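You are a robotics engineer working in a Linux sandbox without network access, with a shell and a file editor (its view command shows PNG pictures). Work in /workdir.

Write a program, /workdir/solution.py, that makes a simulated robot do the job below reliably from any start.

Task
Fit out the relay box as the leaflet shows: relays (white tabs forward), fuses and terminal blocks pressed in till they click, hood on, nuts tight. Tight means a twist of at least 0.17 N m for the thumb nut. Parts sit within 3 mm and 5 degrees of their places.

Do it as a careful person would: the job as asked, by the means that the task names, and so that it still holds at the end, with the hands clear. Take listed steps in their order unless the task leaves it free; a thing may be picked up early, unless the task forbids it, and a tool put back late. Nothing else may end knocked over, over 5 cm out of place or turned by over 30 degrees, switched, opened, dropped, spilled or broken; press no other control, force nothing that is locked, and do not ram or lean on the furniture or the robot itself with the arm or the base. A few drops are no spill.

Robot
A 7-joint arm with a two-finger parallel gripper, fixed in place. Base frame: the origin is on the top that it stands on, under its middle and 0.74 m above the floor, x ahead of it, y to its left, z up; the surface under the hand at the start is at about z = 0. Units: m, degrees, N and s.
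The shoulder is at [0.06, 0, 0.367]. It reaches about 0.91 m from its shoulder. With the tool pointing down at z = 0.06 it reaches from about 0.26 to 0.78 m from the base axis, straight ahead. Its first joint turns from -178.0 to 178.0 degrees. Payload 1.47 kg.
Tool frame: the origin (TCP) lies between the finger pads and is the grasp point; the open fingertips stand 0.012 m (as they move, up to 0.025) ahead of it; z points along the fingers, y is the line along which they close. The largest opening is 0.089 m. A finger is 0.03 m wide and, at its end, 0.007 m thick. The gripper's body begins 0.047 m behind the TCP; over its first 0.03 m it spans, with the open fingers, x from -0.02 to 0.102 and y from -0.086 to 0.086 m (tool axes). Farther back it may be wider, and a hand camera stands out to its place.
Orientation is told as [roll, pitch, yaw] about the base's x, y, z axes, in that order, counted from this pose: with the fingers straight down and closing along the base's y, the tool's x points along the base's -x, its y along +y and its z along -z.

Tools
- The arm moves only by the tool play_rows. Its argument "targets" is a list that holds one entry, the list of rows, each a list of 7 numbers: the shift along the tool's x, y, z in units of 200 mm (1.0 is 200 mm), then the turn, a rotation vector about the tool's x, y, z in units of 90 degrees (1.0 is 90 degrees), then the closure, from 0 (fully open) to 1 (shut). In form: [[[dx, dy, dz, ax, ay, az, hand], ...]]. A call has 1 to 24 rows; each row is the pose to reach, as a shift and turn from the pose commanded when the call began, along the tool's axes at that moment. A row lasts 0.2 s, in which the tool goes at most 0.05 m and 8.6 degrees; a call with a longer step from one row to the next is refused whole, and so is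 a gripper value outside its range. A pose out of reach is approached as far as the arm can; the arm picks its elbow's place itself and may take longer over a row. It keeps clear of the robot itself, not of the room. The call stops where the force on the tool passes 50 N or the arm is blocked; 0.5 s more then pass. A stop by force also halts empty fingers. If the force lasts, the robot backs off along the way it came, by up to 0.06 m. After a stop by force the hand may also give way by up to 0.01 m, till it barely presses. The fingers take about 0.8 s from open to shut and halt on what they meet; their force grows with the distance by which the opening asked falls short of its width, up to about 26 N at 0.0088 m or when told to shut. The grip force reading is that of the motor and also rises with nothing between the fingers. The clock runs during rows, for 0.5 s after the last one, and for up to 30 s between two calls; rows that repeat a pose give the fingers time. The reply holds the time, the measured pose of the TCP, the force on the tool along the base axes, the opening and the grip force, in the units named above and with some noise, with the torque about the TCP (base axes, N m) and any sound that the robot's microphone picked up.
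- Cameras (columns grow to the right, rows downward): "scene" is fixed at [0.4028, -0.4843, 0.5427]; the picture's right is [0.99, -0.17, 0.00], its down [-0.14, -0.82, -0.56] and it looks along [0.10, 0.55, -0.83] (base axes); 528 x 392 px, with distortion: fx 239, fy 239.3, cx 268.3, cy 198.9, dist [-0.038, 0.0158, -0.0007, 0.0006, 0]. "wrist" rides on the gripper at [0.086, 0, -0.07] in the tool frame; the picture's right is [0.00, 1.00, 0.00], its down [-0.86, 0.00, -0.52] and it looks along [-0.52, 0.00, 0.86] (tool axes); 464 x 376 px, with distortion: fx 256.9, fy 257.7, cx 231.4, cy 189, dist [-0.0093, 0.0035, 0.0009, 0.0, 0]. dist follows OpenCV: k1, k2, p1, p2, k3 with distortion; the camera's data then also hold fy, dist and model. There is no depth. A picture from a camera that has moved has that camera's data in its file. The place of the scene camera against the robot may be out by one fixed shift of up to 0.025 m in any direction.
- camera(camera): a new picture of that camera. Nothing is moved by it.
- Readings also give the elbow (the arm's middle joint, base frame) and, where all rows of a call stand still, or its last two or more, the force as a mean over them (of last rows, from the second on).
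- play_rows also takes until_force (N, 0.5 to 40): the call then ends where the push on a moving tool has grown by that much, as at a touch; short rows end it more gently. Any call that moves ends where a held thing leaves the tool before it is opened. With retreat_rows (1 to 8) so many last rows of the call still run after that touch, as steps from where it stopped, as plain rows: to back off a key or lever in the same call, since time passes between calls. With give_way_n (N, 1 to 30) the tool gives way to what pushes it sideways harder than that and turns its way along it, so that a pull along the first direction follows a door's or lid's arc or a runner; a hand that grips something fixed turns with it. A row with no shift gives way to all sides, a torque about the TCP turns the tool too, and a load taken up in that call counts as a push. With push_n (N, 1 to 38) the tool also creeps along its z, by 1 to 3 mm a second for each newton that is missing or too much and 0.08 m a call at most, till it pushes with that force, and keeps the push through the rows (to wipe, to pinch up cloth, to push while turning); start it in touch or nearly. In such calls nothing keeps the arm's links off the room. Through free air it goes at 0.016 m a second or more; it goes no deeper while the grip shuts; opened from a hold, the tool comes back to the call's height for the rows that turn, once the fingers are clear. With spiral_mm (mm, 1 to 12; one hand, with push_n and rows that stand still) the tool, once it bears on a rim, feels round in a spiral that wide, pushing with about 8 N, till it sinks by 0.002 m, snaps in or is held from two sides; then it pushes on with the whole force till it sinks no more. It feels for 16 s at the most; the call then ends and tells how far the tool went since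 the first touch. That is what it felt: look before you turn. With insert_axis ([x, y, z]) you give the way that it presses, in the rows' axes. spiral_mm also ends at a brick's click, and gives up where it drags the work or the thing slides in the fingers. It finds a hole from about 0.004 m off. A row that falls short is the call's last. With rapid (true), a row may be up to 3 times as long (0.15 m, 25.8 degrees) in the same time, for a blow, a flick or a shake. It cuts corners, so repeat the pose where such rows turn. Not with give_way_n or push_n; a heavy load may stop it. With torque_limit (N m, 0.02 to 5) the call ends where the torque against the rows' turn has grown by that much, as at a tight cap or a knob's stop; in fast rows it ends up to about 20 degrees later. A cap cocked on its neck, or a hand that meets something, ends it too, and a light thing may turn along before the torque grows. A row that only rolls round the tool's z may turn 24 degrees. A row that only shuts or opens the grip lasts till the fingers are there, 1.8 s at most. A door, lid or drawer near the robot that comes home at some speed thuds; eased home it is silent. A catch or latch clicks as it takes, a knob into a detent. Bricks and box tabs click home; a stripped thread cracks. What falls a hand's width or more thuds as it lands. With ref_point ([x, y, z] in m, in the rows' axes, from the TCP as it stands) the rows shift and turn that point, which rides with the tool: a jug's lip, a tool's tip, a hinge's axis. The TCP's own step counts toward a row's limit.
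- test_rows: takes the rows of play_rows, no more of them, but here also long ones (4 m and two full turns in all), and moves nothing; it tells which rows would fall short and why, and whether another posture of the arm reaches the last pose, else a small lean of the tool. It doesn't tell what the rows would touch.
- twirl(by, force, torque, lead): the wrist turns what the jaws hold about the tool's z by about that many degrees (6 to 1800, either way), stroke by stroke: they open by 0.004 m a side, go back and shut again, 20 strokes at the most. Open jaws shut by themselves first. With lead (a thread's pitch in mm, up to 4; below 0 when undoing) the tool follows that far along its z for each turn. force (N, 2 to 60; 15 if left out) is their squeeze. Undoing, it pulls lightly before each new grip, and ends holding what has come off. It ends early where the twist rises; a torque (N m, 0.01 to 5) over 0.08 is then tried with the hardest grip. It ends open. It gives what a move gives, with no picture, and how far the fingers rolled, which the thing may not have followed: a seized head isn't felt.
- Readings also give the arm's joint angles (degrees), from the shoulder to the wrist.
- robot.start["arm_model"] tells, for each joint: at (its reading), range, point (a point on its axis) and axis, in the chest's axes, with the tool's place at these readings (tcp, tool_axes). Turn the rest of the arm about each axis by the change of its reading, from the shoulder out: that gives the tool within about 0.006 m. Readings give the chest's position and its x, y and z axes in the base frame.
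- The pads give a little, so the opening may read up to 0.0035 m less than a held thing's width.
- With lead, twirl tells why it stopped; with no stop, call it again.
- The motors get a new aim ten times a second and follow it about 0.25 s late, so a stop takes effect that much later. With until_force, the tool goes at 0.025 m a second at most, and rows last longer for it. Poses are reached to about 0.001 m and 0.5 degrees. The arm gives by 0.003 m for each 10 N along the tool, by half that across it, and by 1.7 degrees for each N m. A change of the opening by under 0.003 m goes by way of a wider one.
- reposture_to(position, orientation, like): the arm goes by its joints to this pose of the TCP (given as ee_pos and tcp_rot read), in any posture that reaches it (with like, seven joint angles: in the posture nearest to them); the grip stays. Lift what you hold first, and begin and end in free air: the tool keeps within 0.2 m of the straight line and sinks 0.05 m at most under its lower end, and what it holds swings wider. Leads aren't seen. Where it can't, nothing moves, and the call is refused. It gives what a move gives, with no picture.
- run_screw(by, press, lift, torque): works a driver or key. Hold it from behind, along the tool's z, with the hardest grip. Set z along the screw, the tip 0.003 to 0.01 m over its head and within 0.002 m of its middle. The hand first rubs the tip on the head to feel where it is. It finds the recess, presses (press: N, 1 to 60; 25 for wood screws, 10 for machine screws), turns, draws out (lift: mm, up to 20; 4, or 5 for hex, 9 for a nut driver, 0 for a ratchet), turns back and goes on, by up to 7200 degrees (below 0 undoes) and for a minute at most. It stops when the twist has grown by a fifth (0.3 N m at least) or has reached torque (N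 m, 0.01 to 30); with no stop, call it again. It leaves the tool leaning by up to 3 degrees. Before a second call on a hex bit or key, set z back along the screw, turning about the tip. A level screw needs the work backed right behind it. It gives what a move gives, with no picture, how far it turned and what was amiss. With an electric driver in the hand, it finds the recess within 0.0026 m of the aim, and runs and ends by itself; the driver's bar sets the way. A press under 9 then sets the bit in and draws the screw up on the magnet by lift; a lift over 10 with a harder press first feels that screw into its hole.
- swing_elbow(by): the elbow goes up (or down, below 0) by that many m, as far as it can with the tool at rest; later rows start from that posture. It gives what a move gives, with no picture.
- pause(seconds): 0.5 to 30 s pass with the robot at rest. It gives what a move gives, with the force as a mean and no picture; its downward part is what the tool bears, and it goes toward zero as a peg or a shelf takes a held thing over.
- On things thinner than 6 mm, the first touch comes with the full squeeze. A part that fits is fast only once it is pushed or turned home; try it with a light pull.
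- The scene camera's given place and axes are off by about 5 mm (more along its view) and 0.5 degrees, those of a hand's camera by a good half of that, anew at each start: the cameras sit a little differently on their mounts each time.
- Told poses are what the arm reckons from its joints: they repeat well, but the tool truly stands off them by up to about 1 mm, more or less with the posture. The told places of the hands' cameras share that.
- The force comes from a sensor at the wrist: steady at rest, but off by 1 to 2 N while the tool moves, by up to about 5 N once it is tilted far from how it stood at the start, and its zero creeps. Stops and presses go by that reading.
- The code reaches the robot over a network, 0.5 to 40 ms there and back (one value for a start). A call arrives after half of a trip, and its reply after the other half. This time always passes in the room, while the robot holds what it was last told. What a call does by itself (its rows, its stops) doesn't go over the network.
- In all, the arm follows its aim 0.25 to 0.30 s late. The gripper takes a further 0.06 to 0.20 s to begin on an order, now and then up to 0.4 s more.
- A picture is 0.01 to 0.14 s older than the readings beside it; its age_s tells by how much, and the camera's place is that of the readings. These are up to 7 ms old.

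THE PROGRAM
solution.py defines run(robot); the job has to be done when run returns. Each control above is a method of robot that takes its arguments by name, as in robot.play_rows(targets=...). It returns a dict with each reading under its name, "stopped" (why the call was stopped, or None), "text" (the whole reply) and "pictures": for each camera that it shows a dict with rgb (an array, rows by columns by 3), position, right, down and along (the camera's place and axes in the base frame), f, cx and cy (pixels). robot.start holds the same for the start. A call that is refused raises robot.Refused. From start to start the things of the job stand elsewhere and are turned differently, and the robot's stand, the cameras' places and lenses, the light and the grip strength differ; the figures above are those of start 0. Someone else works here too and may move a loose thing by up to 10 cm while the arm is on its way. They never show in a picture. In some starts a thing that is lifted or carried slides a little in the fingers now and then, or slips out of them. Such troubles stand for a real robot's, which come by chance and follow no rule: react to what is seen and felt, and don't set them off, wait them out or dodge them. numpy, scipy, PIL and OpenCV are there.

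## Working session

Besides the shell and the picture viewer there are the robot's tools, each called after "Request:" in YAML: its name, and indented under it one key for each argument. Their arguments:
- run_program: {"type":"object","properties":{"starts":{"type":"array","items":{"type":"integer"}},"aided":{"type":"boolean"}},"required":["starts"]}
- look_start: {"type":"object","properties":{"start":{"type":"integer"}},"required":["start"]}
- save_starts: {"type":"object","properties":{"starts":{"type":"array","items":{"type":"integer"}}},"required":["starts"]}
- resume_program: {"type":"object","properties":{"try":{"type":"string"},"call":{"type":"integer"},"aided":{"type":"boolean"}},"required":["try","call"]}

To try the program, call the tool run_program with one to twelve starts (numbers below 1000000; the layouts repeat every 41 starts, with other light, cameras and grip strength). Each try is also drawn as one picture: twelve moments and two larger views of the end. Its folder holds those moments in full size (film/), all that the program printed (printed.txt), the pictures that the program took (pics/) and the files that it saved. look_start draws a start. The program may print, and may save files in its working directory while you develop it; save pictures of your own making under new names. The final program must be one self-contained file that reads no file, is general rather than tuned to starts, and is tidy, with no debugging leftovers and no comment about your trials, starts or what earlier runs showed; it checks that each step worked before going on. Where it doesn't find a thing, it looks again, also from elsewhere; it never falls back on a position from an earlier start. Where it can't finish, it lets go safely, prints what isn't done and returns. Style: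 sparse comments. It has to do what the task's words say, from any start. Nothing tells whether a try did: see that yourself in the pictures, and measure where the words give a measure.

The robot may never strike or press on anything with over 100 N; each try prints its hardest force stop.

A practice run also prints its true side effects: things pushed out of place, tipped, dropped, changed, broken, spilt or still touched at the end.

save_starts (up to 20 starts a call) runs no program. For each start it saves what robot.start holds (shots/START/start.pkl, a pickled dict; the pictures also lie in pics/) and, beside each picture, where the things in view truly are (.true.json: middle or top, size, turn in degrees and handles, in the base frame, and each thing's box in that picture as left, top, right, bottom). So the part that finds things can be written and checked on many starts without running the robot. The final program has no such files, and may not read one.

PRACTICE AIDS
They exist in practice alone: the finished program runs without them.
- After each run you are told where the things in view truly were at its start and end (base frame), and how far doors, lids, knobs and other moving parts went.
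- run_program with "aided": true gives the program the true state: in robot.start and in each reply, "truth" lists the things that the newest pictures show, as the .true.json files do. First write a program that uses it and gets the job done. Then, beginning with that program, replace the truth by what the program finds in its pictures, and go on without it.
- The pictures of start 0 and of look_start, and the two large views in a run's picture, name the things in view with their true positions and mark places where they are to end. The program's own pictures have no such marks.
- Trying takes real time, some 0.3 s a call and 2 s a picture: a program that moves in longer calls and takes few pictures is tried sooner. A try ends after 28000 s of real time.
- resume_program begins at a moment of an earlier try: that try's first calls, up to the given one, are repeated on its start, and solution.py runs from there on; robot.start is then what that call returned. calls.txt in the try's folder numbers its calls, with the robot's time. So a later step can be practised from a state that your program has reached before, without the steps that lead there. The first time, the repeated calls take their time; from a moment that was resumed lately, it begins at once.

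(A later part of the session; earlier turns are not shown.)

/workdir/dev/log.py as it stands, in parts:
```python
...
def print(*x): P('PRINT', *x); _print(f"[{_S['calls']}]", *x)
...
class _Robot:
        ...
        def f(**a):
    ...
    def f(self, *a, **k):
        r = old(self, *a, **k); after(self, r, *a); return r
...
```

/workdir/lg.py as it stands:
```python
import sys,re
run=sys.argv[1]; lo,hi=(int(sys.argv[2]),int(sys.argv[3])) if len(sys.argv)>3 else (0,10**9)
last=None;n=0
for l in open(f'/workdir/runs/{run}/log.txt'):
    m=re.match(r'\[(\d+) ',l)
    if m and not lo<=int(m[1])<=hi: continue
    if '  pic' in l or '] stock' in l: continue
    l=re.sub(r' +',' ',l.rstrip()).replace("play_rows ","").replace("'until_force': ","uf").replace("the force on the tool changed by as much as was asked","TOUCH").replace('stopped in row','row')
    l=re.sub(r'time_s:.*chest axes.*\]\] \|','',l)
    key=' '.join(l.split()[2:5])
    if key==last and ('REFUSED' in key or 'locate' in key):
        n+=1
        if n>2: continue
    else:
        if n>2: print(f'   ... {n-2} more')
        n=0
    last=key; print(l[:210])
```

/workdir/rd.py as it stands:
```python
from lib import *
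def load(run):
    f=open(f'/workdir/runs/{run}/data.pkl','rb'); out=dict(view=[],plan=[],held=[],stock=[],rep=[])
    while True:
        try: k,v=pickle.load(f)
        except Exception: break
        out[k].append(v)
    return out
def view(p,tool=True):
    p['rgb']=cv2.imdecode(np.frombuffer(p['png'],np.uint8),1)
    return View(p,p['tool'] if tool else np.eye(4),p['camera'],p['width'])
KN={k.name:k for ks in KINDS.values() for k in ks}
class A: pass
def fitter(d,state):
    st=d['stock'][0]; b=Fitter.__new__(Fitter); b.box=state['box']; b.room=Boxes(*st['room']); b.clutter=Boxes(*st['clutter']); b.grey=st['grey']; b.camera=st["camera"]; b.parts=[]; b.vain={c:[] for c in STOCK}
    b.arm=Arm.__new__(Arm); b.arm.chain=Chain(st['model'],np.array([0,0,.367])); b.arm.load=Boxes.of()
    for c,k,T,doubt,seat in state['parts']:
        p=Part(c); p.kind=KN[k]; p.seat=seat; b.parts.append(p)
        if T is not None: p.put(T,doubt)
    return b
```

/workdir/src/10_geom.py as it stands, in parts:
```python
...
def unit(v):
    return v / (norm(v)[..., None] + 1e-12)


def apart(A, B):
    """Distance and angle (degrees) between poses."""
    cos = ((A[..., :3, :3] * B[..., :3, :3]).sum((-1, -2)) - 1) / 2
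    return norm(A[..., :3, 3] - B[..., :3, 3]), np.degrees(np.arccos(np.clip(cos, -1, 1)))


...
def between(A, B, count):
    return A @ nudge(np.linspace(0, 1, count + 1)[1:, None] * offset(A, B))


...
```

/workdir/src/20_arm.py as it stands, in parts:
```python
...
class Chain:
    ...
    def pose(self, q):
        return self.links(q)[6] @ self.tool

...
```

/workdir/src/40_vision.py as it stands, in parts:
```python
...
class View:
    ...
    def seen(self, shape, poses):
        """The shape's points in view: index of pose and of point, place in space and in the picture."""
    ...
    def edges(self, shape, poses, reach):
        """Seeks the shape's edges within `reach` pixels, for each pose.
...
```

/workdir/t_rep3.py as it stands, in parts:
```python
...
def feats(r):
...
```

```bash
cd /workdir && export OMP_NUM_THREADS=1 OPENBLAS_NUM_THREADS=1 && cat > t_rep6.py <<'E'
from t_rep3 import *
ang=lambda u,v:np.degrees(np.arccos(np.clip((u*v).sum(-1),-1,1)))
rows=[]; seen=set()
for r in R:
    key=(r[0],*(r[5]/6).round(),*(r[6]/6).round(),r[3])
    if key in seen: continue
    seen.add(key); f=feats(r); q=np.linspace(r[5],r[6],41); T=ch.pose(q); up=T[:,2,:3]
    sl=np.concatenate([T[:1],between(T[0],T[-1],40)])
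    rows.append((r,r[3] and np.abs(r[7]-r[6]).max()<25,-f['wr'],-f['smin0.1'],ang(up,unit(np.linspace(up[0],up[-1],41))).max(),np.hypot(q[:,1]*2,np.abs(q[:,2])-90).min(),apart(T,sl)[1].max(),np.abs(r[6]-r[5]).max()))
ok,wr,sm,ul,sh,rd,jm=(np.array(c) for c in list(zip(*rows))[1:])
for name,x,edges in(('wr',wr,[0,10,20,25,30,35,40,45,50,60,200]),('smin',sm,[0,5,8,10,12,14,16,18,20,25,30,100])):
    for lab,m in(('uplin<10',ul<10),('uplin>10',ul>=10)):
        print(name,lab,' '.join(f'{a}-{b}:{(~ok&m&(x>=a)&(x<b)).sum()}/{(m&(x>=a)&(x<b)).sum()}' for a,b in zip(edges,edges[1:])))
for r,o,*f in rows:
    if not o and (f[0]>38 or f[1]>15) and f[2]<12: print(r[0],r[1],r[3],r[5],r[6],np.array(f))
E
python t_rep6.py | cut -c1-200
```

```text
wr uplin<10 0-10:298/305 10-20:165/177 20-25:30/41 25-30:47/71 30-35:28/52 35-40:19/42 40-45:5/23 45-50:2/23 50-60:4/18 60-200:3/603
wr uplin>10 0-10:25/25 10-20:13/14 20-25:18/20 25-30:9/10 30-35:13/17 35-40:7/8 40-45:2/8 45-50:0/6 50-60:4/10 60-200:7/29
smin uplin<10 0-5:488/500 5-8:78/108 8-10:13/25 10-12:13/31 12-14:2/19 14-16:5/22 16-18:0/13 18-20:0/23 20-25:0/85 25-30:0/167 30-100:2/362
smin uplin>10 0-5:37/37 5-8:25/27 8-10:9/10 10-12:9/13 12-14:1/4 14-16:2/8 16-18:2/5 18-20:1/3 20-25:3/8 25-30:0/3 30-100:9/29
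58 77 True [ -5.  51.  -5.  74.  -0.  57. 124.] [  6.  17.  -2. 133.   1.  31. -42.] [ 94.  34.   3.  94.   2. 166.]
58 312 False [ -7.  46.   3. 106.  56. -16.  48.] [  3.  44.  -2. 119.  60. -39. -18.] [ 38.  13.   9. 125.   2.  66.]
61 264 True [-66.  46.  -1.  82.   1.  51. -66.] [-53.  11.   5. 142.  -2.  27. -46.] [92. 33.  1. 88.  1. 59.]
61 593 False [ -23.    5. -142.   32.  -59.  -42.   79.] [-37.  18. -95.  56. -49.   4.  62.] [40.  3.  9. 34.  9. 47.]
61 594 False [ -23.    5. -142.   32.  -59.  -42.   79.] [-37.  13. -95.  56. -49.   4.  62.] [40.  3.  9. 25.  8. 47.]
61 595 False [ -23.    5. -142.   32.  -59.  -42.   79.] [-38.  19. -92.  52. -48.   7.  61.] [40.  3.  9. 34.  9. 50.]
61 596 False [ -23.    5. -142.   32.  -59.  -42.   79.] [-38.  20. -99.  49. -50.   6.  58.] [38.  3.  8. 38.  8. 48.]
61 606 False [ -30.   -3. -153.   30.  -39.  -49.   76.] [ -31.   11. -104.   60.  -53.   -9.   61.] [38.  5.  9. 26.  9. 49.]
61 607 False [ -30.   -3. -153.   30.  -39.  -49.   76.] [ -31.   10. -114.   60.  -48.  -15.   54.] [45.  5.  8. 31.  8. 40.]
61 608 False [ -30.   -3. -153.   30.  -39.  -49.   76.] [ -41.   11. -103.   45.  -36.    1.   61.] [54.  5.  8. 25.  8. 51.]
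61 609 False [ -30.   -3. -153.   30.  -39.  -49.   76.] [-42.  18. -99.  41. -36.   5.  60.] [54.  5.  9. 34.  9. 55.]
61 610 False [ -30.   -3. -153.   30.  -39.  -49.   76.] [ -39.   12. -108.   44.  -37.    4.   57.] [53.  5.  9. 30.  8. 53.]
61 611 False [ -30.   -3. -153.   30.  -39.  -49.   76.] [-84.  -7. -61.  78. -16.  10.  74.] [65.  5.  8. 11. 13. 92.]
77 467 False [ -1.  12. -22. 141.  39.   6.  39.] [ 10.  39.  -4. 126.  66. -35. -18.] [39. 10.  8. 71.  4. 57.]
80 532 False [-72.   9. 141.  83. 140. -93. -47.] [-76.  14.  85. 111. 100. -31. -57.] [33. 15.  8. 26. 10. 61.]
80 537 False [-75.   9. 143.  67. 141. -92. -48.] [-53.   6.  96.  86.  95. -44. -52.] [45.  7.  8. 14.  8. 48.]
80 539 False [-75.   9. 143.  67. 141. -92. -48.] [-53.   6.  93.  88.  92. -41. -50.] [41.  7.  9. 12. 10. 52.]
80 540 False [-75.   9. 143.  67. 141. -92. -48.] [-51.   2.  93.  82.  92. -42. -53.] [43.  3.  9.  5.  9. 50.]
80 542 False [-75.   9. 143.  67. 141. -92. -48.] [-53.   2.  93.  82.  92. -42. -50.] [43.  3.  8.  5.  9. 50.]
80 543 False [-75.   9. 143.  67. 141. -92. -48.] [-62.   3.  96.  81.  95. -46. -56.] [46.  4.  8.  8.  9. 46.]
80 544 False [-75.   9. 143.  67. 141. -92. -48.] [-61.   2.  93.  82.  92. -42. -51.] [43.  3.  8.  5. 10. 50.]
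80 547 False [-75.   9. 143.  67. 141. -92. -48.] [-42.   4.  96. 103. 105. -37. -58.] [40.  6.  8. 11.  8. 55.]
80 550 False [-75.   9. 143.  67. 141. -92. -48.] [-78.  18.  79. 108. 104. -30. -52.] [33. 16.  9. 31. 12. 64.]
81 445 True [-63.  34.   7. 157.  52. -59.   8.] [-66.  17.  -1. 114.  20.  52.  10.] [ 53.  15.   9.  96.  12. 111.]
```

```bash
cd /workdir && python lg.py 019_start58 400 540 | grep -v "swing False" | cut -c1-200
```

```text
[401 625s] {uf4} [318.6 -73.7 42.8] F [ 0.5 0.1 -1.3] w21.1
[403 628s] {uf7} [318.5 -73.9 82.7] F [ 0.4 0.2 -1.7] w13.3
[403 628s] took w13.3 [ 0. 0. -0. 0.2 0.1 -0.2]
[406 632s] in hand [0. 0. 0. 0. 0. 0.] w13.3
[408 634s] {uf3} [ 80. -52.8 73.8] F [ 0.5 0. -1.1] w13.3
[409 637s] {'push_n': 25, 'spiral_mm': 4} [ 79.7 -52.5 63.8] F [ 0.3 0.2 -0.5] w12.9 row 3: it sank and bears again, or is held from two sides; the c snap [-0.0001, 0.0002, -0.0006]
[416 645s] locate green 3 q0.75 [ 380.7 -104.8 24.5] lean 0 2 from 1
[416 645s] PLAN 3-way block seat c7 w13+8 tilt 0/0 [ 380.7 -104.8 24.5] -> [-22. -53. 45.5]
[419 650s] shown 3-way block 1.0 s0.58 [ 0.1 -0. -0. 0. -0. 0.1]
[421 654s] {uf4} [ 381.1 -104.4 43. ] F [ 0.7 0.1 -1. ] w20.7
[423 657s] {uf7} [ 380.6 -104.5 82.9] F [ 1. 0. -1.4] w13.3
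[423 657s] took w13.3 [ 0.1 0. 0.3 0.2 0.2 -0.1]
[426 661s] in hand [0. 0. 0. 0. 0. 0.] w13.3
[428 664s] {uf3} [-22.1 -52.9 74.1] F [ 0.7 0.1 -1. ] w13.3
[429 666s] {'push_n': 25, 'spiral_mm': 4} [-21.9 -52.9 64.1] F [ 0.6 0.4 -0.7] w13.3 row 3: it sank and bears again, or is held from two sides; the c snap [-0.0001, 0.0, -0.0007]
[437 676s] locate green 5 q0.77 [292.7 119.6 24.5] lean 0 2 from 1
[437 676s] PLAN 5-way block seat c6 w13+8 tilt 0/0 [292.7 119.6 24.5] -> [ 29. -53. 45.5]
[440 680s] shown 5-way block 1.0 s0.64 [ 0.6 0.3 -0. 0. 0. 0.2]
[442 684s] {uf4} [292.7 120.4 43.1] F [ 0.5 0.2 -1.3] w21.1
[444 687s] {uf7} [292.5 120.2 82.9] F [ 0.5 0.1 -1.6] w12.9
[444 687s] took w12.9 [ 0.1 0. 0.3 0.2 0. -0.2]
[448 692s] in hand [0. 0. 0. 0. 0. 0.] w12.9
[450 695s] {uf3} [ 29. -53.3 73.8] F [ 0.3 -0.1 -1.4] w12.9
[451 697s] {'push_n': 25, 'spiral_mm': 4} [ 28.7 -52.6 64.5] F [ 0.1 -0.3 -0.2] w12.9 row 3: it sank and bears again, or is held from two sides; the c snap [0.0, 0.0002, -0.0007]
[458 707s] locate hood hood q0.71 [-245.3 24.7 67. ] lean 0 2 from 0
[458 707s] shown black nut 0.26 s0.69 [0. 0. 0. 0. 0. 0.]
[458 707s] PLAN hood seat c4 w12+8 tilt 0/0 [-245.3 24.7 67. ] -> [ 0. 17. 87.]
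[461 712s] shown hood 0.99 s0.72 [-0.1 0.2 -0. 0. 0. -0.3]
[463 716s] {uf4} [-245. 25. 86.3] F [ 0.4 0. -1.4] w20.3
[465 719s] {uf7} [-246.4 24.6 126.5] F [ 0.6 0.2 -2.7] w12.1
[465 719s] took w12.1 [-0.6 0. 0.1 0.1 -0. -0. ]
[468 723s] in hand [0. 0. 0. 0. 0. 0.] w12.1
[470 726s] {uf3} [ 0.5 16.9 124.4] F [ 0.6 0.1 -2.6] w12.1
[471 728s] {uf3} [ 0.8 17.5 106.9] F [ 0.5 0.2 -2. ] w12.1 row 11: TOUCH; t
[472 730s] pause {'seconds': 0.8} [ 0.8 17.5 106.9] F [ 0.5 0.1 -2.3] w12.1
[472 730s] proud 0.5 off [ 0.2 0.3 0.5 -0.2 -0.1 0.1]
[472 730s] proud 0.5 off [ 0.2 0.3 0.5 -0.2 -0.1 0.1]
[479 739s] locate black nut q0.78 [-80.1 105.8 16.5] lean 0 2 from 1
[479 739s] PLAN black nut seat c6 w24+8 tilt 0/0 [-80.1 105.8 16.5] -> [-87. 17. 84.]
[483 747s] shown black nut 0.81 s0.63 [ 0. 0.6 0. 0. -0. -0. ]
[485 750s] {uf4} [-84.2 110.4 36.7] F [ 0.6 0.1 -1.3] w32.0
[487 754s] {uf7} [-84.4 110.6 77. ] F [ 0.9 0.5 -1.3] w24.6
[487 754s] took w24.6 [-0.4 0. -0.5 -0.1 -0.1 0.2]
[490 758s] in hand [0. 0. 0. 0. 0. 0.] w24.6
[492 761s] {uf3} [-89.5 12.1 118.3] F [ 0.4 0.1 -1.1] w24.6
[493 763s] {uf3} [-89.9 12. 109.6] F [ 0.1 0. -0.5] w24.6 row 6: TOUCH; th
[494 764s] pause {'seconds': 0.8} [-89.9 12. 109.6] F [ 0.6 -0.2 -1. ] w24.6
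[494 764s] proud 5.4 off [-0.2 -0.2 5.4 -0.3 0.1 -0.2]
[494 764s] proud 5.4 off [-0.2 -0.2 5.4 -0.3 0.1 -0.2]
[495 827s] twirl {'by': 1800, 'force': 15, 'torque': 0.25, 'lead': 1.0} [-87.2 16.3 106.4] F [ 0.7 0.2 -0.7] w37.4 [1100.0, 7]
[496 888s] twirl {'by': 1800, 'force': 15, 'torque': 0.25, 'lead': 1.0} [-86.9 16.4 104.1] F [ 0.6 0.4 -0.8] w37.4 [900.0, 6]
[497 912s] twirl {'by': 1800, 'force': 15, 'torque': 0.25, 'lead': 1.0} [-86.9 16.7 103.7] F [ 0.5 0.4 -0.5] w37.4 the twist at the wrist rose to the torque asked for [132.0, 3]
[505 924s] locate black nut q0.79 [-161.1 -162.9 17.3] lean 0 2 from 0
[505 924s] PLAN black nut seat c9 w24+8 tilt 0/0 [-161.1 -162.9 17.3] -> [87. 17. 84.]
[509 931s] shown black nut 0.88 s0.71 [-0.3 0.2 0. -0. -0. -0. ]
[511 935s] {uf4} [-161.2 -162.2 39. ] F [ 0.4 0.6 -0.5] w32.0
[513 939s] {uf7} [-161.4 -163.2 77.9] F [ 0.3 0.7 -0.8] w25.4
[513 939s] took w25.4 [ 0.1 0. 0.9 -0.7 0.6 0. ]
[515 941s] REFUSED reposture_to it found no way there; nothing moved [ -85.7 -16.1 76.1 161.1 -144.4 -27.5 24.5] [-52.3 -1.2 45. 146.2 -83.7 -0.9 6.4]
[517 942s] REFUSED reposture_to it found no way there; nothing moved [ -69.1 -27.2 56.7 159.7 -144.9 -41.7 23.9] [-44.3 -8.7 35.2 146.2 -87.6 -11. 7.1]
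[519 944s] REFUSED reposture_to it found no way there; nothing moved [ -69.8 -27.6 57.1 144.7 -144.4 -42. 23.2] [-46.3 -10.1 36.8 137.7 -90.9 -13.1 7.7]
[521 946s] REFUSED reposture_to it found no way there; nothing moved [ -70.2 -28.1 57. 130. -143.3 -42.3 22.2] [-46.6 -10.4 36.7 128.5 -90.2 -13.3 7.1]
[523 947s] REFUSED reposture_to it found no way there; nothing moved [ -71. -28.7 57. 115.3 -141.8 -42.6 21. ] [-47.1 -10.8 36.7 119.3 -89.2 -13.5 6.4]
[525 949s] REFUSED reposture_to it found no way there; nothing moved [ -71.5 -28.6 57.4 99.9 -141.9 -43. 20.9] [-47.4 -10.7 37. 109.7 -89.3 -13.7 6.3]
[528 952s] REFUSED reposture_to it found no way there; nothing moved [ -62.1 -8.2 54.6 86.5 -141.3 -13.4 63.5] [-36. 4.7 30.1 105.2 -75. 9.6 24.8]
[529 954s] {} [ 58.4 178.7 729.8] F [ 1.7 3.4 -2.9] w25.0 row 4: the force on the tool passed its limit at 50 N (the readi
[529 954s] PRINT black nut: row 4: the force on the tool passed its limit at 50 N (the readings are from after the stop); the commanded pose is now the measured one
[530 955s] pause {'seconds': 1} [ 59.8 178. 729.6] F [ 2.1 3. -2.3] w25.0
[531 955s] REFUSED reposture_to it found no way there; nothing moved [ -55.5 -17.6 50.4 91. -141.1 -9.2 60.7] [ -41.4 6.4 31.5 95.1 -110.7 26.7 62.4]
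[532 955s] REFUSED reposture_to it found no way there; nothing moved [ -55.5 -17.6 50.4 91. -141.1 -9.2 60.7] [ -42. 9.6 30.3 90.7 -110.3 31. 59.8]
[533 957s] {} [ 58.6 182.1 731.5] F [ 3.5 4. -7. ] w25.0 row 5: the arm was blocked (hand on something outside); the comm
[537 967s] {uf3} [ 100.3 -339. 71.2] F [ 2.4 1.8 -0.6] w25.0 row 18: the arm was blocked (hand on something outside); the com
[539 969s] {} [ 95.1 -338.3 77.5] F [ 2.2 1.7 -0.8] w36.7 row 3: the arm was blocked (hand on something outside); the comm
[540 972s] {uf8} [ 88.1 -311.7 103.8] F [ 2.2 2. -0.5] w36.7 pop, thud, thud, thud
```

```bash
cd /workdir && grep -n "passed its limit" runs/019_start71/log.txt | cut -c1-200; python lg.py 019_start71 640 694 | grep -v "swing False" | grep -v REFUSED | cut -c1-200 | head -30; python lg.py 019_start77 600 620 | cut -c1-200
```

```text
615:[690 857s]      play_rows {'until_force': 3} [ 162.  -341.6  109.5] F [-0.2 -0.5  3.2] w24.5 stopped in row 8: the force on the tool passed its limit at 50 N (the readi   
[643 833s] {uf3} [ -78.3 -38.4 1028.6] F [-0.2 0. -0.1] w24.5
[644 833s] PRINT Stopped: was refused: row 1 steps farther than a row can; nothing moved
[645 834s] pause {'seconds': 1} [ -78.4 -38.5 1028.6] F [-0.2 -0.1 -0.1] w24.5
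[684 846s] {} [ 247.5 -234.5 174.7] F [-0.4 0.2 0. ] w24.5 row 5: the arm was blocked (hand on something outside); the comm
[690 857s] {uf3} [ 162. -341.6 109.5] F [-0.2 -0.5 3.2] w24.5 row 8: the force on the tool passed its limit at 50 N (the readi
[691 859s] {} [ 162.4 -342. 109.2] F [-0.3 0.5 -0.3] w36.4 thud
[693 861s] {uf8} [ 146.4 -366.4 99.2] F [-0.2 0.1 0. ] w36.4 row 1: TOUCH; th
[694 866s] {uf8} [ 146.7 -365.3 199.2] F [-0.3 0.2 0. ] w36.4
[694 866s] PRINT Not fitted: black nut, black nut
[694 866s] END cpu 105 ['black nut', 'black nut']
[602 862s] REFUSED reposture_to it found no way there; nothing moved [-11.4 10. 14.6 139.4 -5. 30.8 52.1] [-41.9 -12.6 59.4 172.6 18.5 31.4 158. ]
[602 862s] swing False [-11. 10. 15. 139. -5. 31. 52.] [-42. -13. 59. 173. 19. 31. 158.]
[608 873s] locate black nut q0.74 [-174.3 -168.7 17.3] lean 0 2 from 1
[608 873s] PLAN black nut seat c9 w24+8 tilt 0/0 [-174.3 -168.7 17.3] -> [-87. 17. 84.]
[612 881s] shown black nut 0.98 s0.64 [-0.5 0.8 0. 0. 0. 0. ]
[614 883s] {uf4} [-174.9 -167.9 64.1] F [ 0.6 0.2 -0.2] w32.3
[615 884s] PRINT black nut: the fingers met something
[620 893s] locate black nut q0.79 [-174.4 -168.1 17.7] lean 0 2 from 1
[620 893s] PLAN black nut seat c9 w24+8 tilt 0/0 [-174.4 -168.1 17.7] -> [-87. 17. 84.]
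```

```bash
cd /workdir; ls; wc -l src/*; cat build.sh
```

```text
__pycache__
a.txt
b.txt
base0.py
box0.pkl
build.sh
cal.pkl
cal1.0.pkl
cal2.2.pkl
cal3.pkl
col.pkl
crop.py
dev
fitbox.py
fitparts.py
keep_016.py
keep_017.py
keep_018.py
keep_019.py
layouts.py
lg.py
lib.py
mont.py
parts.pkl
pics
rd.py
runs
shots
solution.py
src
src_old1
start0
stock.pkl
sub.py
survey.py
survey2.py
t_38.py
t_47.py
t_49.py
t_56.py
t_67.py
t_bias.py
t_blk.py
t_board.py
t_cal.py
t_cal2.py
t_col.py
t_crop.py
t_ev.py
t_expo.py
t_face.py
t_fing.py
t_geo.py
t_h0.py
t_held.py
t_hit.py
t_hood.py
t_hood2.py
t_ik.py
t_insp.py
t_leaf.py
t_leaf2.py
t_leaf3.py
t_nutcol.py
t_part.py
t_pic.py
t_plan.py
t_planner.py
t_ref.py
t_rep.py
t_rep2.py
t_rep3.py
t_rep4.py
t_rep5.py
t_rep6.py
t_room.py
t_route.py
t_show.py
t_slide.py
t_spot.py
t_stock.py
t_stock2.py
t_there.py
t_tilts.py
t_w2.py
t_white.py
v
vis0.py
  184 src/10_geom.py
  298 src/20_arm.py
  144 src/30_shapes.py
  359 src/40_vision.py
  251 src/50_bench.py
  151 src/60_plan.py
  380 src/70_job.py
 1767 total
#!/bin/bash
# build.sh [dev file ...] : concatenates the sources (and dev add-ons) into solution.py
cd /workdir && cat src/[0-9]*.py "$@" > solution.py && python -m py_compile solution.py && wc -l solution.py
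```

```bash
cd /workdir; cat src/10_geom.py src/20_arm.py
```

```text
"""Fits out the relay box: relays, fuses, terminal blocks, hood, thumb nuts.

Poses are 4x4 matrices in the base frame, in metres; shapes are given in mm.
"""
import re
from collections import namedtuple
from contextlib import suppress
from itertools import product

import cv2
import numpy as np
from scipy.spatial import ConvexHull
from scipy.spatial.transform import Rotation

MM = 1e-3
UP = np.array([0.0, 0.0, 1.0])
DOWN = np.diag([-1.0, 1.0, -1.0, 1.0])
CORNERS = np.array(list(product((-1, 1), repeat=3)), float)


class Trouble(Exception):
    """A step did not work; the caller may try another way."""


class Mishap(Trouble):
    """A part was moved or slipped, through no fault of the way it was handled."""


# ---------------------------------------------------------------- geometry

def turn(axis, degrees):
    a = np.radians(degrees)
    i, j = {"x": (1, 2), "y": (2, 0), "z": (0, 1)}[axis]
    T = np.tile(np.eye(4), np.shape(a) + (1, 1))
    T[..., i, i] = T[..., j, j] = np.cos(a)
    T[..., j, i] = np.sin(a)
    T[..., i, j] = -np.sin(a)
    return T


def shift(*xyz):
    xyz = np.asarray(xyz[0] if len(xyz) == 1 else xyz, float)
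    T = np.tile(np.eye(4), xyz.shape[:-1] + (1, 1))
    T[..., :3, 3] = xyz
    return T


def nudge(step):
    """The pose for a shift (first three) and a rotation vector (last three)."""
    T = shift(step[..., :3])
    T[..., :3, :3] = Rotation.from_rotvec(step[..., 3:]).as_matrix()
    return T


def offset(A, B):
    """The inverse of nudge, for the pose B as seen from A."""
    D = inv(A) @ B
    return np.concatenate([D[..., :3, 3], Rotation.from_matrix(D[..., :3, :3]).as_rotvec()], -1)


def moved(T, step):
    """Shifts a pose and turns it about its origin, both along the outer axes."""
    out = nudge(step) @ T
    out[..., :3, 3] = T[..., :3, 3] + step[..., :3]
    return out


def motion(A, B):
    """The step that takes A to B by `moved`."""
    rotation = Rotation.from_matrix(B[..., :3, :3] @ A[..., :3, :3].swapaxes(-1, -2))
    return np.concatenate([(B - A)[..., :3, 3], rotation.as_rotvec()], -1)


def inv(T):
    return np.linalg.inv(T)


def apply(T, points):
    return np.asarray(points) @ T[:3, :3].T + T[:3, 3]


def norm(v):
    return np.linalg.norm(v, axis=-1)


def unit(v):
    return v / (norm(v)[..., None] + 1e-12)


def apart(A, B):
    """Distance and angle (degrees) between poses."""
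    cos = ((A[..., :3, :3] * B[..., :3, :3]).sum((-1, -2)) - 1) / 2
    return norm(A[..., :3, 3] - B[..., :3, 3]), np.degrees(np.arccos(np.clip(cos, -1, 1)))


def lean(T):
    return np.degrees(np.arccos(np.clip(T[..., 2, 2], -1, 1)))


def heading(v):
    return np.degrees(np.arctan2(v[..., 1], v[..., 0]))


def level(T, z):
    return shift(T[0, 3], T[1, 3], z) @ turn("z", heading(T[:3, 0]))


def between(A, B, count):
    return A @ nudge(np.linspace(0, 1, count + 1)[1:, None] * offset(A, B))


def about(point, T):
    return shift(point) @ T @ shift(-np.asarray(point))


class Boxes:
    """Oriented boxes: poses T and half sizes."""

    def __init__(self, T, half):
        self.T, self.half = T, half

    @staticmethod
    def of(*spans):
        s = np.array(spans, float).reshape(-1, 3, 2) * MM
        return Boxes(shift(s.mean(2)), np.abs(s[..., 1] - s[..., 0]) / 2)

    def __add__(self, other):
        return Boxes(np.concatenate([self.T, other.T]), np.concatenate([self.half, other.half]))

    def __getitem__(self, index):
        return Boxes(self.T[index], self.half[index])

    def at(self, T):
        return Boxes(T @ self.T, self.half)

    def grown(self, margin):
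        return Boxes(self.T, self.half + margin)

    def corners(self):
        local = CORNERS * self.half[:, None]
        return local @ self.T[:, :3, :3].transpose(0, 2, 1) + self.T[:, None, :3, 3]

    def local(self, points):
        R = self.T[:, :3, :3]
        flat = np.reshape(points, (-1, 3)) @ R.transpose(1, 0, 2).reshape(3, -1)
        return flat.reshape(np.shape(points)[:-1] + (len(R), 3)) - np.einsum("mi,mij->mj", self.T[:, :3, 3], R)

    def distance(self, points):
        return norm(np.maximum(np.abs(self.local(points)) - self.half, 0))

    def hide(self, eye, points):
        """Whether a box lies between the eye and each point."""
        a, b = self.local(eye), self.local(points)
        d = np.where(np.abs(b - a) < 1e-9, 1e-9, b - a)
        t0, t1 = (-self.half - a) / d, (self.half - a) / d
        enter, leave = np.minimum(t0, t1).max(-1), np.maximum(t0, t1).min(-1)
        return ((enter < leave) & (enter < 1) & (leave > 0)).any(-1)

    def gap(self, poses, others, cap=0.01):
        """Least separation (below 0: overlap) from the others, for each pose of these boxes."""
        poses = np.reshape(poses, (-1, 4, 4))
        if len(poses) > 400:
            return np.concatenate([self.gap(poses[i:i + 400], others, cap) for i in range(0, len(poses), 400)])
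        result = np.full(len(poses), float(cap))
        if not len(poses):
            return result
        T = poses[:, None] @ self.T
        k, n, m = np.nonzero(others.distance(T[..., :3, 3]) - norm(self.half)[:, None] < cap)
        A, B, a, b = T[k, n], others.T[m], self.half[n], others.half[m]
        R = A[:, :3, :3].transpose(0, 2, 1) @ B[:, :3, :3]
        t = np.einsum("pi,pij->pj", B[:, :3, 3] - A[:, :3, 3], A[:, :3, :3])
        Q = np.abs(R)
        sep = np.maximum((np.abs(t) - a - np.einsum("pij,pj->pi", Q, b)).max(1),
                         (np.abs(np.einsum("pi,pij->pj", t, R)) - b - np.einsum("pij,pi->pj", Q, a)).max(1))
        for i, j in product(range(3), repeat=2):
            i1, i2, j1, j2 = (i + 1) % 3, (i + 2) % 3, (j + 1) % 3, (j + 2) % 3
            s = (np.abs(t[:, i2] * R[:, i1, j] - t[:, i1] * R[:, i2, j])
                 - a[:, i1] * Q[:, i2, j] - a[:, i2] * Q[:, i1, j] - b[:, j1] * Q[:, i, j2] - b[:, j2] * Q[:, i, j1])
            length = np.sqrt(np.maximum(1 - R[:, i, j] ** 2, 1e-12))
            sep = np.where(length > 0.02, np.maximum(sep, s / length), sep)
        np.minimum.at(result, k, sep)
        return result


# ---------------------------------------------------------------- the robot

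WIDEST = 0.0887
BACK = 0.04
STAND = Boxes.of((-175, 140, -130, 220, 68, 102), (-115, 115, -50, 50, 0, 70), (-50, 50, -115, 115, 0, 70),
                 (-90, 90, -90, 90, 0, 70), (-130, -60, 138, 208, 100, 1400))
LOW = Boxes.of((-2000, 2000, -2000, 2000, -100, 38))
COLUMN = Boxes.of((5, 115, -55, 55, 100, 300), (-5, 125, -65, 65, 100, 115), (-15, 135, -75, 75, 300, 420))
BODY = (Boxes.of((-23, 23, -58, 58, -80, -47), (-31, 31, -57, 57, -120, -80), (-40, 40, -58, 55, -200, -120),
                 (-64, -30, -19, 19, -129, -88), (30, 85, -7, 7, -135, -95))
        + Boxes.of((-16, 16, -17, 17, -32, 1)).at(shift(0.086, 0, -0.07) @ turn("y", -31)))


def fingertip(width):
    """How far the fingertips stand ahead of the TCP at this opening."""
    return np.sqrt(0.055 ** 2 - (width / 2 - 0.009) ** 2) - 0.030


def fingers(width, inner=None):
    """Both fingers (pads first), swept from the opening `inner` to `width`."""
    a, b, z = (width if inner is None else inner) / 2 / MM, width / 2 / MM, fingertip(width) / MM
    return Boxes.of(*[(-x, x, s * a, s * (b + thick), z - back, z - front)
                      for x, thick, front, back in ((15.5, 6.6, 0, 9), (15.5, 9.5, 9, 44), (10.5, 14, 9, 24),
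                                                    (10.5, 15.5, 24, 44), (18, 21, 42, 56), (18, 38, 54, 66),
                                                    (12, 54, 62, 92))
                      for s in (-1, 1)])


def hand(width, inner=None):
    """The hand with the margins that it needs."""
    f = fingers(width, inner)
    return f[:8].grown(0.6 * MM) + f[8:].grown(2 * MM) + BODY.grown(4 * MM)


def backed(tool, way=BACK):
    return tool @ shift(0, 0, -way)


def raised(tool, way=BACK):
    return shift(0, 0, way) @ tool


def lifted(tool):
    return shift(unit(UP - tool[:3, 2]) * BACK) @ tool


def strays(poses, aside, under):
    """Whether poses go this far from the line between their ends, or this far under the lower end."""
    p, a, b = poses[:, :3, 3], poses[0, :3, 3], poses[-1, :3, 3]
    foot = a + np.clip((p - a) @ (b - a) / (norm(b - a) ** 2 + 1e-9), 0, 1)[:, None] * (b - a)
    return norm(p - foot).max() > aside or p[:, 2].min() < min(a[2], b[2]) - under


class Chain:
    """Kinematics of the arm, whose axes run z, y, z, y, z, y, z when it stands straight up."""

    def __init__(self, model, chest):
        points, axes = np.array(model["point"]), unit(np.array(model["axis"]))
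        tool = shift(model["tcp"])
        tool[:3, :3] = np.array(model["tool_axes"]).T
        for i in range(6, -1, -1):
            back = about(points[i], nudge(np.r_[0, 0, 0, -axes[i] * np.radians(model["at"][i])]))
            points[i + 1:] = apply(back, points[i + 1:])
            tool = back @ tool
        tool[:3, :3] = np.round(tool[:3, :3])
        self.points, self.tool = points + chest, shift(chest) @ tool
        self.range = np.array(model["range"])

    def links(self, q):
        T, out = np.eye(4), []
        for i, axis in enumerate("zyzyzyz"):
            T = T @ about(self.points[i], turn(axis, q[..., i]))
            out.append(T)
        return out

    def pose(self, q):
        return self.links(q)[6] @ self.tool

    def gap(self, q, obstacles):
        """Clearance of the forearm and wrist from the obstacles, and of the hand from the upper arm."""
        L, P = self.links(q), self.points
        at = lambda i, p: L[i][..., :3, :3] @ p + L[i][..., :3, 3]
        side = np.array([0, 0.04, 0])
        balls = [(at(3, P[3]), 0.095), (at(5, P[5] + side), 0.055), (at(5, P[5] - side), 0.055),
                 (at(5, P[6]), 0.048), (at(5, P[6] - 0.06 * UP), 0.05), (at(5, P[6] - 0.11 * UP), 0.05)]
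        balls += [(at(3, P[4] - d * UP), 0.058) for d in (0.07, 0.14, 0.21, 0.28)]
        gap = np.min([obstacles.distance(c).min(-1) - r for c, r in balls], 0)
        for p, r in (((0.097, 0, -0.088), 0.025), ((0, 0, -0.1), 0.06), ((0, 0, -0.01), 0.04)):
            c = at(6, apply(self.tool, p))
            for u in (0.3, 0.6, 0.9):
                gap = np.minimum(gap, norm(c - at(2, P[1] + u * (P[3] - P[1]))) - r - 0.065)
            for d in (0.08, 0.16, 0.24):
                gap = np.minimum(gap, norm(c - at(3, P[4] - d * UP)) - r - 0.055)
        return gap

    def postures(self, poses):
        """All elbow-out solutions over a grid of the last joint, and what each costs."""
        S, E, W, F = self.points[[1, 3, 5, 6]]
        q7 = np.tile(np.arange(-170, 171, 4.0), 2)
        flip = np.arange(len(q7)) >= len(q7) / 2
        L6 = (poses @ inv(self.tool))[:, None] @ about(F, turn("z", -q7))
        d = L6[..., :3, :3] @ W + L6[..., :3, 3] - S
        a, b = E - S, W - E
        cos = (norm(d) ** 2 - a @ a - b @ b) / (2 * norm(a) * norm(b))
        straight = np.degrees(np.arctan2(a[0], a[2]) - np.arctan2(b[0], b[2]))
        q4 = straight + np.degrees(np.arccos(np.clip(cos, -1, 1)))
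        back = turn("y", -q4)[..., :3, :3]
        v = back @ a + b
        y6 = L6[..., :3, 1]
        sin = -(d * y6).sum(-1) / v[..., 0]
        q5 = np.degrees(np.arcsin(np.clip(sin, -1, 1)))
        q5 = np.where(flip, (360 - q5) % 360 - 180, q5)
        R5 = turn("z", q5)[..., :3, :3]

        def frame(u, w):
            u, n = unit(u), unit(np.cross(u, w))
            return np.stack([u, n, np.cross(u, n)], -1)
        R4 = frame(d, y6) @ frame(v, R5[..., 1]).swapaxes(-1, -2)
        R6, R3 = (R4 @ R5).swapaxes(-1, -2) @ L6[..., :3, :3], R4 @ back
        q6 = np.degrees(np.arctan2(R6[..., 0, 2], R6[..., 2, 2]))
        s = np.where(R3[..., 2, 0] > 0, -1, 1)
        q1 = heading(s[..., None] * R3[..., 2])
        q3 = np.degrees(np.arctan2(s * R3[..., 2, 1], -s * R3[..., 2, 0]))
        q = np.stack([q1, s * lean(R3), q3, q4, q5, q6, q7 + 0 * q1], -1)
        room = np.minimum(q - self.range[:, 0], self.range[:, 1] - q)
        elbow = (R3 @ a) * [1, 1, 0]
        aside = np.abs(np.cross(unit(d * [1, 1, 0]), elbow)[..., 2])
        cost = ((aside / 0.12) ** 2 + (np.maximum(20 - room, 0) ** 2).sum(-1) / 150 + (q5 / 130) ** 2
                + (np.maximum(straight + 25 - q4, 0) / 10) ** 2 + (np.maximum(np.abs(q6) - 105, 0) / 15) ** 2
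                + np.maximum(0.1 - (R3 @ a)[..., 2], 0) * 20)
        good = (np.abs(sin) <= 1) & (q4 > straight + 7) & (cos > -1) & (room.min(-1) > 1.5)
        return q, np.where(good, cost, np.inf)

    def solve(self, poses, near=None, pull=1.0):
        """The best posture for each pose, and its cost (inf where there is none)."""
        poses = np.reshape(poses, (-1, 4, 4))
        best, costs = np.zeros((len(poses), 7)), np.zeros(len(poses))
        for i in range(0, len(poses), 200):
            q, cost = self.postures(poses[i:i + 200])
            if near is not None:
                way = np.abs(q - near)
                cost = cost + pull * (way.max(-1) / 120 + way.sum(-1) / 400)
            pick = np.arange(len(q)), cost.argmin(1)
            best[i:i + 200], costs[i:i + 200] = q[pick], cost[pick]
        return best, costs


class Arm:
    """Motion. Keeps the commanded pose, since rows count from it."""

    def __init__(self, robot):
        self.robot, self.heard = robot, ""
        self.chain = Chain(robot.start["arm_model"], np.array(robot.start["chest position"]))
        self.read(robot.start)
        self.aim = self.pose.copy()
        self.closure = float(np.clip(1 - self.width / WIDEST, 0, 1))
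        self.load = Boxes.of()

    def read(self, reply):
        self.reply = reply
        self.pose = shift(reply["ee_pos"])
        self.pose[:3, :3] = Rotation.from_euler("xyz", reply["tcp_rot"], degrees=True).as_matrix() @ DOWN[:3, :3]
        self.joints = np.array(reply["joint angles"], float)
        self.width = reply["gripper_width"]
        self.stopped = reply["stopped"]
        self.heard += str(reply.get("heard") or "")

    def call(self, name, **arguments):
        try:
            self.read(getattr(self.robot, name)(**arguments))
        except self.robot.Refused as refusal:
            raise Trouble(f"{name} was refused: {refusal}") from None

    def rows(self, poses):
        steps = offset(self.aim, np.array(poses)) / np.repeat([0.2, np.pi / 2], 3)
        return [[[*map(float, step), self.closure] for step in steps]]

    def play(self, poses, **options):
        start = self.aim
        self.call("play_rows", targets=self.rows(poses), **options)
        way, angle = apart(self.pose, poses[-1])
        if self.stopped and "row's line" in self.stopped:
            line = np.concatenate([start[None], between(start, poses[-1], 400)])
            self.aim = line[np.argmin(apart(line, self.pose)[0] + 1e-4 * apart(line, self.pose)[1])]
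        elif self.stopped or "push_n" in options or "give_way_n" in options or way > 0.004 or angle > 2:
            self.aim = self.pose.copy()
        else:
            self.aim = poses[-1].copy()

    def line(self, goal, step=0.03, settle=0, **options):
        """Goes straight; tells whether it arrived."""
        way, angle = apart(self.aim, goal)
        poses = [*between(self.aim, goal, int(max(way / step, angle / 7.5)) + 1)] + [goal] * settle
        for i in range(0, len(poses), 24):
            self.play(poses[i:i + 24], **options)
            if self.stopped:
                return False
        way, angle = apart(self.pose, goal)
        return way < 0.003 and angle < 2

    def grip(self, width):
        closure = float(np.clip(1 - width / WIDEST, 0, 1))
        if closure != self.closure:
            self.closure = closure
            self.play([self.aim])

    def swing(self, pose, q):
        """Goes by the joints, in stages over which the tool keeps near a straight way; tells whether it arrived."""
        path = np.linspace(self.joints, q, 41)
        curve = np.concatenate([self.chain.pose(path[:-1]), pose[None]])

        def straight(T):
            up = T[:, 2, :3]
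            tipped = norm(up - unit(np.linspace(up[0], up[-1], len(T)))).max() > np.radians(9)
            return not strays(T, 0.17, 0.04) and not (tipped and len(self.load.T))

        self.stopped, i = None, 0
        while i < 40:
            i = next((j for j in range(40, i, -1) if straight(curve[i:j + 1])), i + 1)
            rpy = Rotation.from_matrix((curve[i] @ DOWN)[:3, :3]).as_euler("xyz", degrees=True)
            try:
                self.call("reposture_to", position=curve[i, :3, 3].tolist(), orientation=rpy.tolist(), like=path[i].tolist())
            except Trouble:
                return False
            arrived = not self.stopped and apart(self.pose, curve[i])[0] < 0.004
            self.aim = (curve[i] if arrived else self.pose).copy()
            if not arrived or i < 40 and np.abs(self.joints - path[i]).max() > 25:
                return False
        return True

    def outline(self):
        return hand(self.width) + self.load

    def route(self, goal, posture, obstacles, refused):
        """Legs (pose, posture or None for a straight one) that keep clear of the obstacles."""
        chain, shape = self.chain, self.outline()
        room = shape.gap([self.aim, goal], obstacles, 0.02).min()
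        need = min(room / 2, room - MM)
        arm_need = min(0.01, chain.gap(np.array([self.joints, posture]), obstacles).min() - 0.005)

        def sweeps(q0, q1):
            if any(np.abs(np.r_[q0, q1] - pair).max() < 8 for pair in refused):
                return False
            q = np.linspace(q0, q1, int(np.abs(q1 - q0).max() / 3) + 3)
            T = chain.pose(q)
            return (not strays(T, 0.35, 0.04) and shape.gap(T, obstacles + LOW, 0.02).min() > max(need, 0.012)
                    and chain.gap(q, obstacles).min() > arm_need)

        def gates(pose, q):
            """Poses in free air from which a straight move leads to this one."""
            found, outward = [(pose, q)], unit((pose[:3, 3] - chain.points[0]) * [1, 1, 0])
            shifted = [shift(away * outward + max(height - pose[2, 3], 0) * UP) @ pose
                       for height, away in ((0.13, 0), (0.18, 0), (0.15, 0.07), (0.24, 0), (0.22, 0.12), (0.08, 0.12), (0.32, 0.04))]
            bent = [chain.pose(q + [0, shoulder, 0, elbow, 0, 0, 0]) for shoulder, elbow in ((-15, 0), (0, -15), (-15, -15), (0, -30))]
            for T in shifted[:3] + [backed(pose, 0.06)] + bent + shifted[3:]:
                (near,), (cost,) = chain.solve(T, q, 20)
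                if (T[2, 3] > pose[2, 3] + 0.01 and cost < 35 and chain.gap(near, obstacles) > arm_need
                        and shape.gap(between(pose, T, 10), obstacles, 0.02).min() > need):
                    found.append((T, near))
            return found

        way, angle = apart(self.aim, goal)
        if angle < 40 and way < 0.2 and np.abs(posture - self.joints).max() < 45 and not refused:
            if shape.gap(between(self.aim, goal, 12), obstacles, 0.02).min() > need:
                return [(goal, None)]
        pairs = sorted(product(enumerate(gates(self.aim, self.joints)), enumerate(gates(goal, posture))),
                       key=lambda pair: pair[0][0] + pair[1][0])
        for detour in [None, *product((0.5, 0.1, 0.9), ((0, 125, 55), (15, 110, 60), (-10, 110, 50)))]:
            for (i, (a, qa)), (j, (b, qb)) in pairs[::1 if detour is None else 3]:
                path = [qa, qb]
                if detour:
                    share, (shoulder, elbow, wrist) = detour
                    bearing = heading((a + share * (b - a))[:3, 3] - chain.points[0])
                    path.insert(1, np.array([bearing, shoulder, 0, elbow, 0, wrist, qa[6] + share * (qb[6] - qa[6])]))
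                if all(sweeps(q0, q1) for q0, q1 in zip(path, path[1:])):
                    return [(a, None)] * (i > 0) + [(chain.pose(q), q) for q in path[1:-1]] + [(b, qb)] + [(goal, None)] * (j > 0)
        raise Trouble("no clear way")

    def travel(self, goal, posture, obstacles):
        """Goes through free air to a pose."""
        refused = []
        for _ in range(16):
            legs = self.route(goal, posture, obstacles, refused)
            swings = sum(q is not None for _, q in legs)
            whole = swings == 0 or swings == 1 and legs[0][1] is not None
            for pose, q in legs if whole else legs[:1]:
                pair = np.zeros(14) if q is None else np.r_[self.joints, q]
                arrived = self.line(pose, 0.04, settle=1) if q is None else self.swing(pose, q)
                if self.stopped:
                    raise (Mishap if "left the tool" in self.stopped else Trouble)(self.stopped)
                if not arrived:
                    refused.append(pair)
                    break
            if whole and arrived:
                return
        raise Trouble("no clear way")
```

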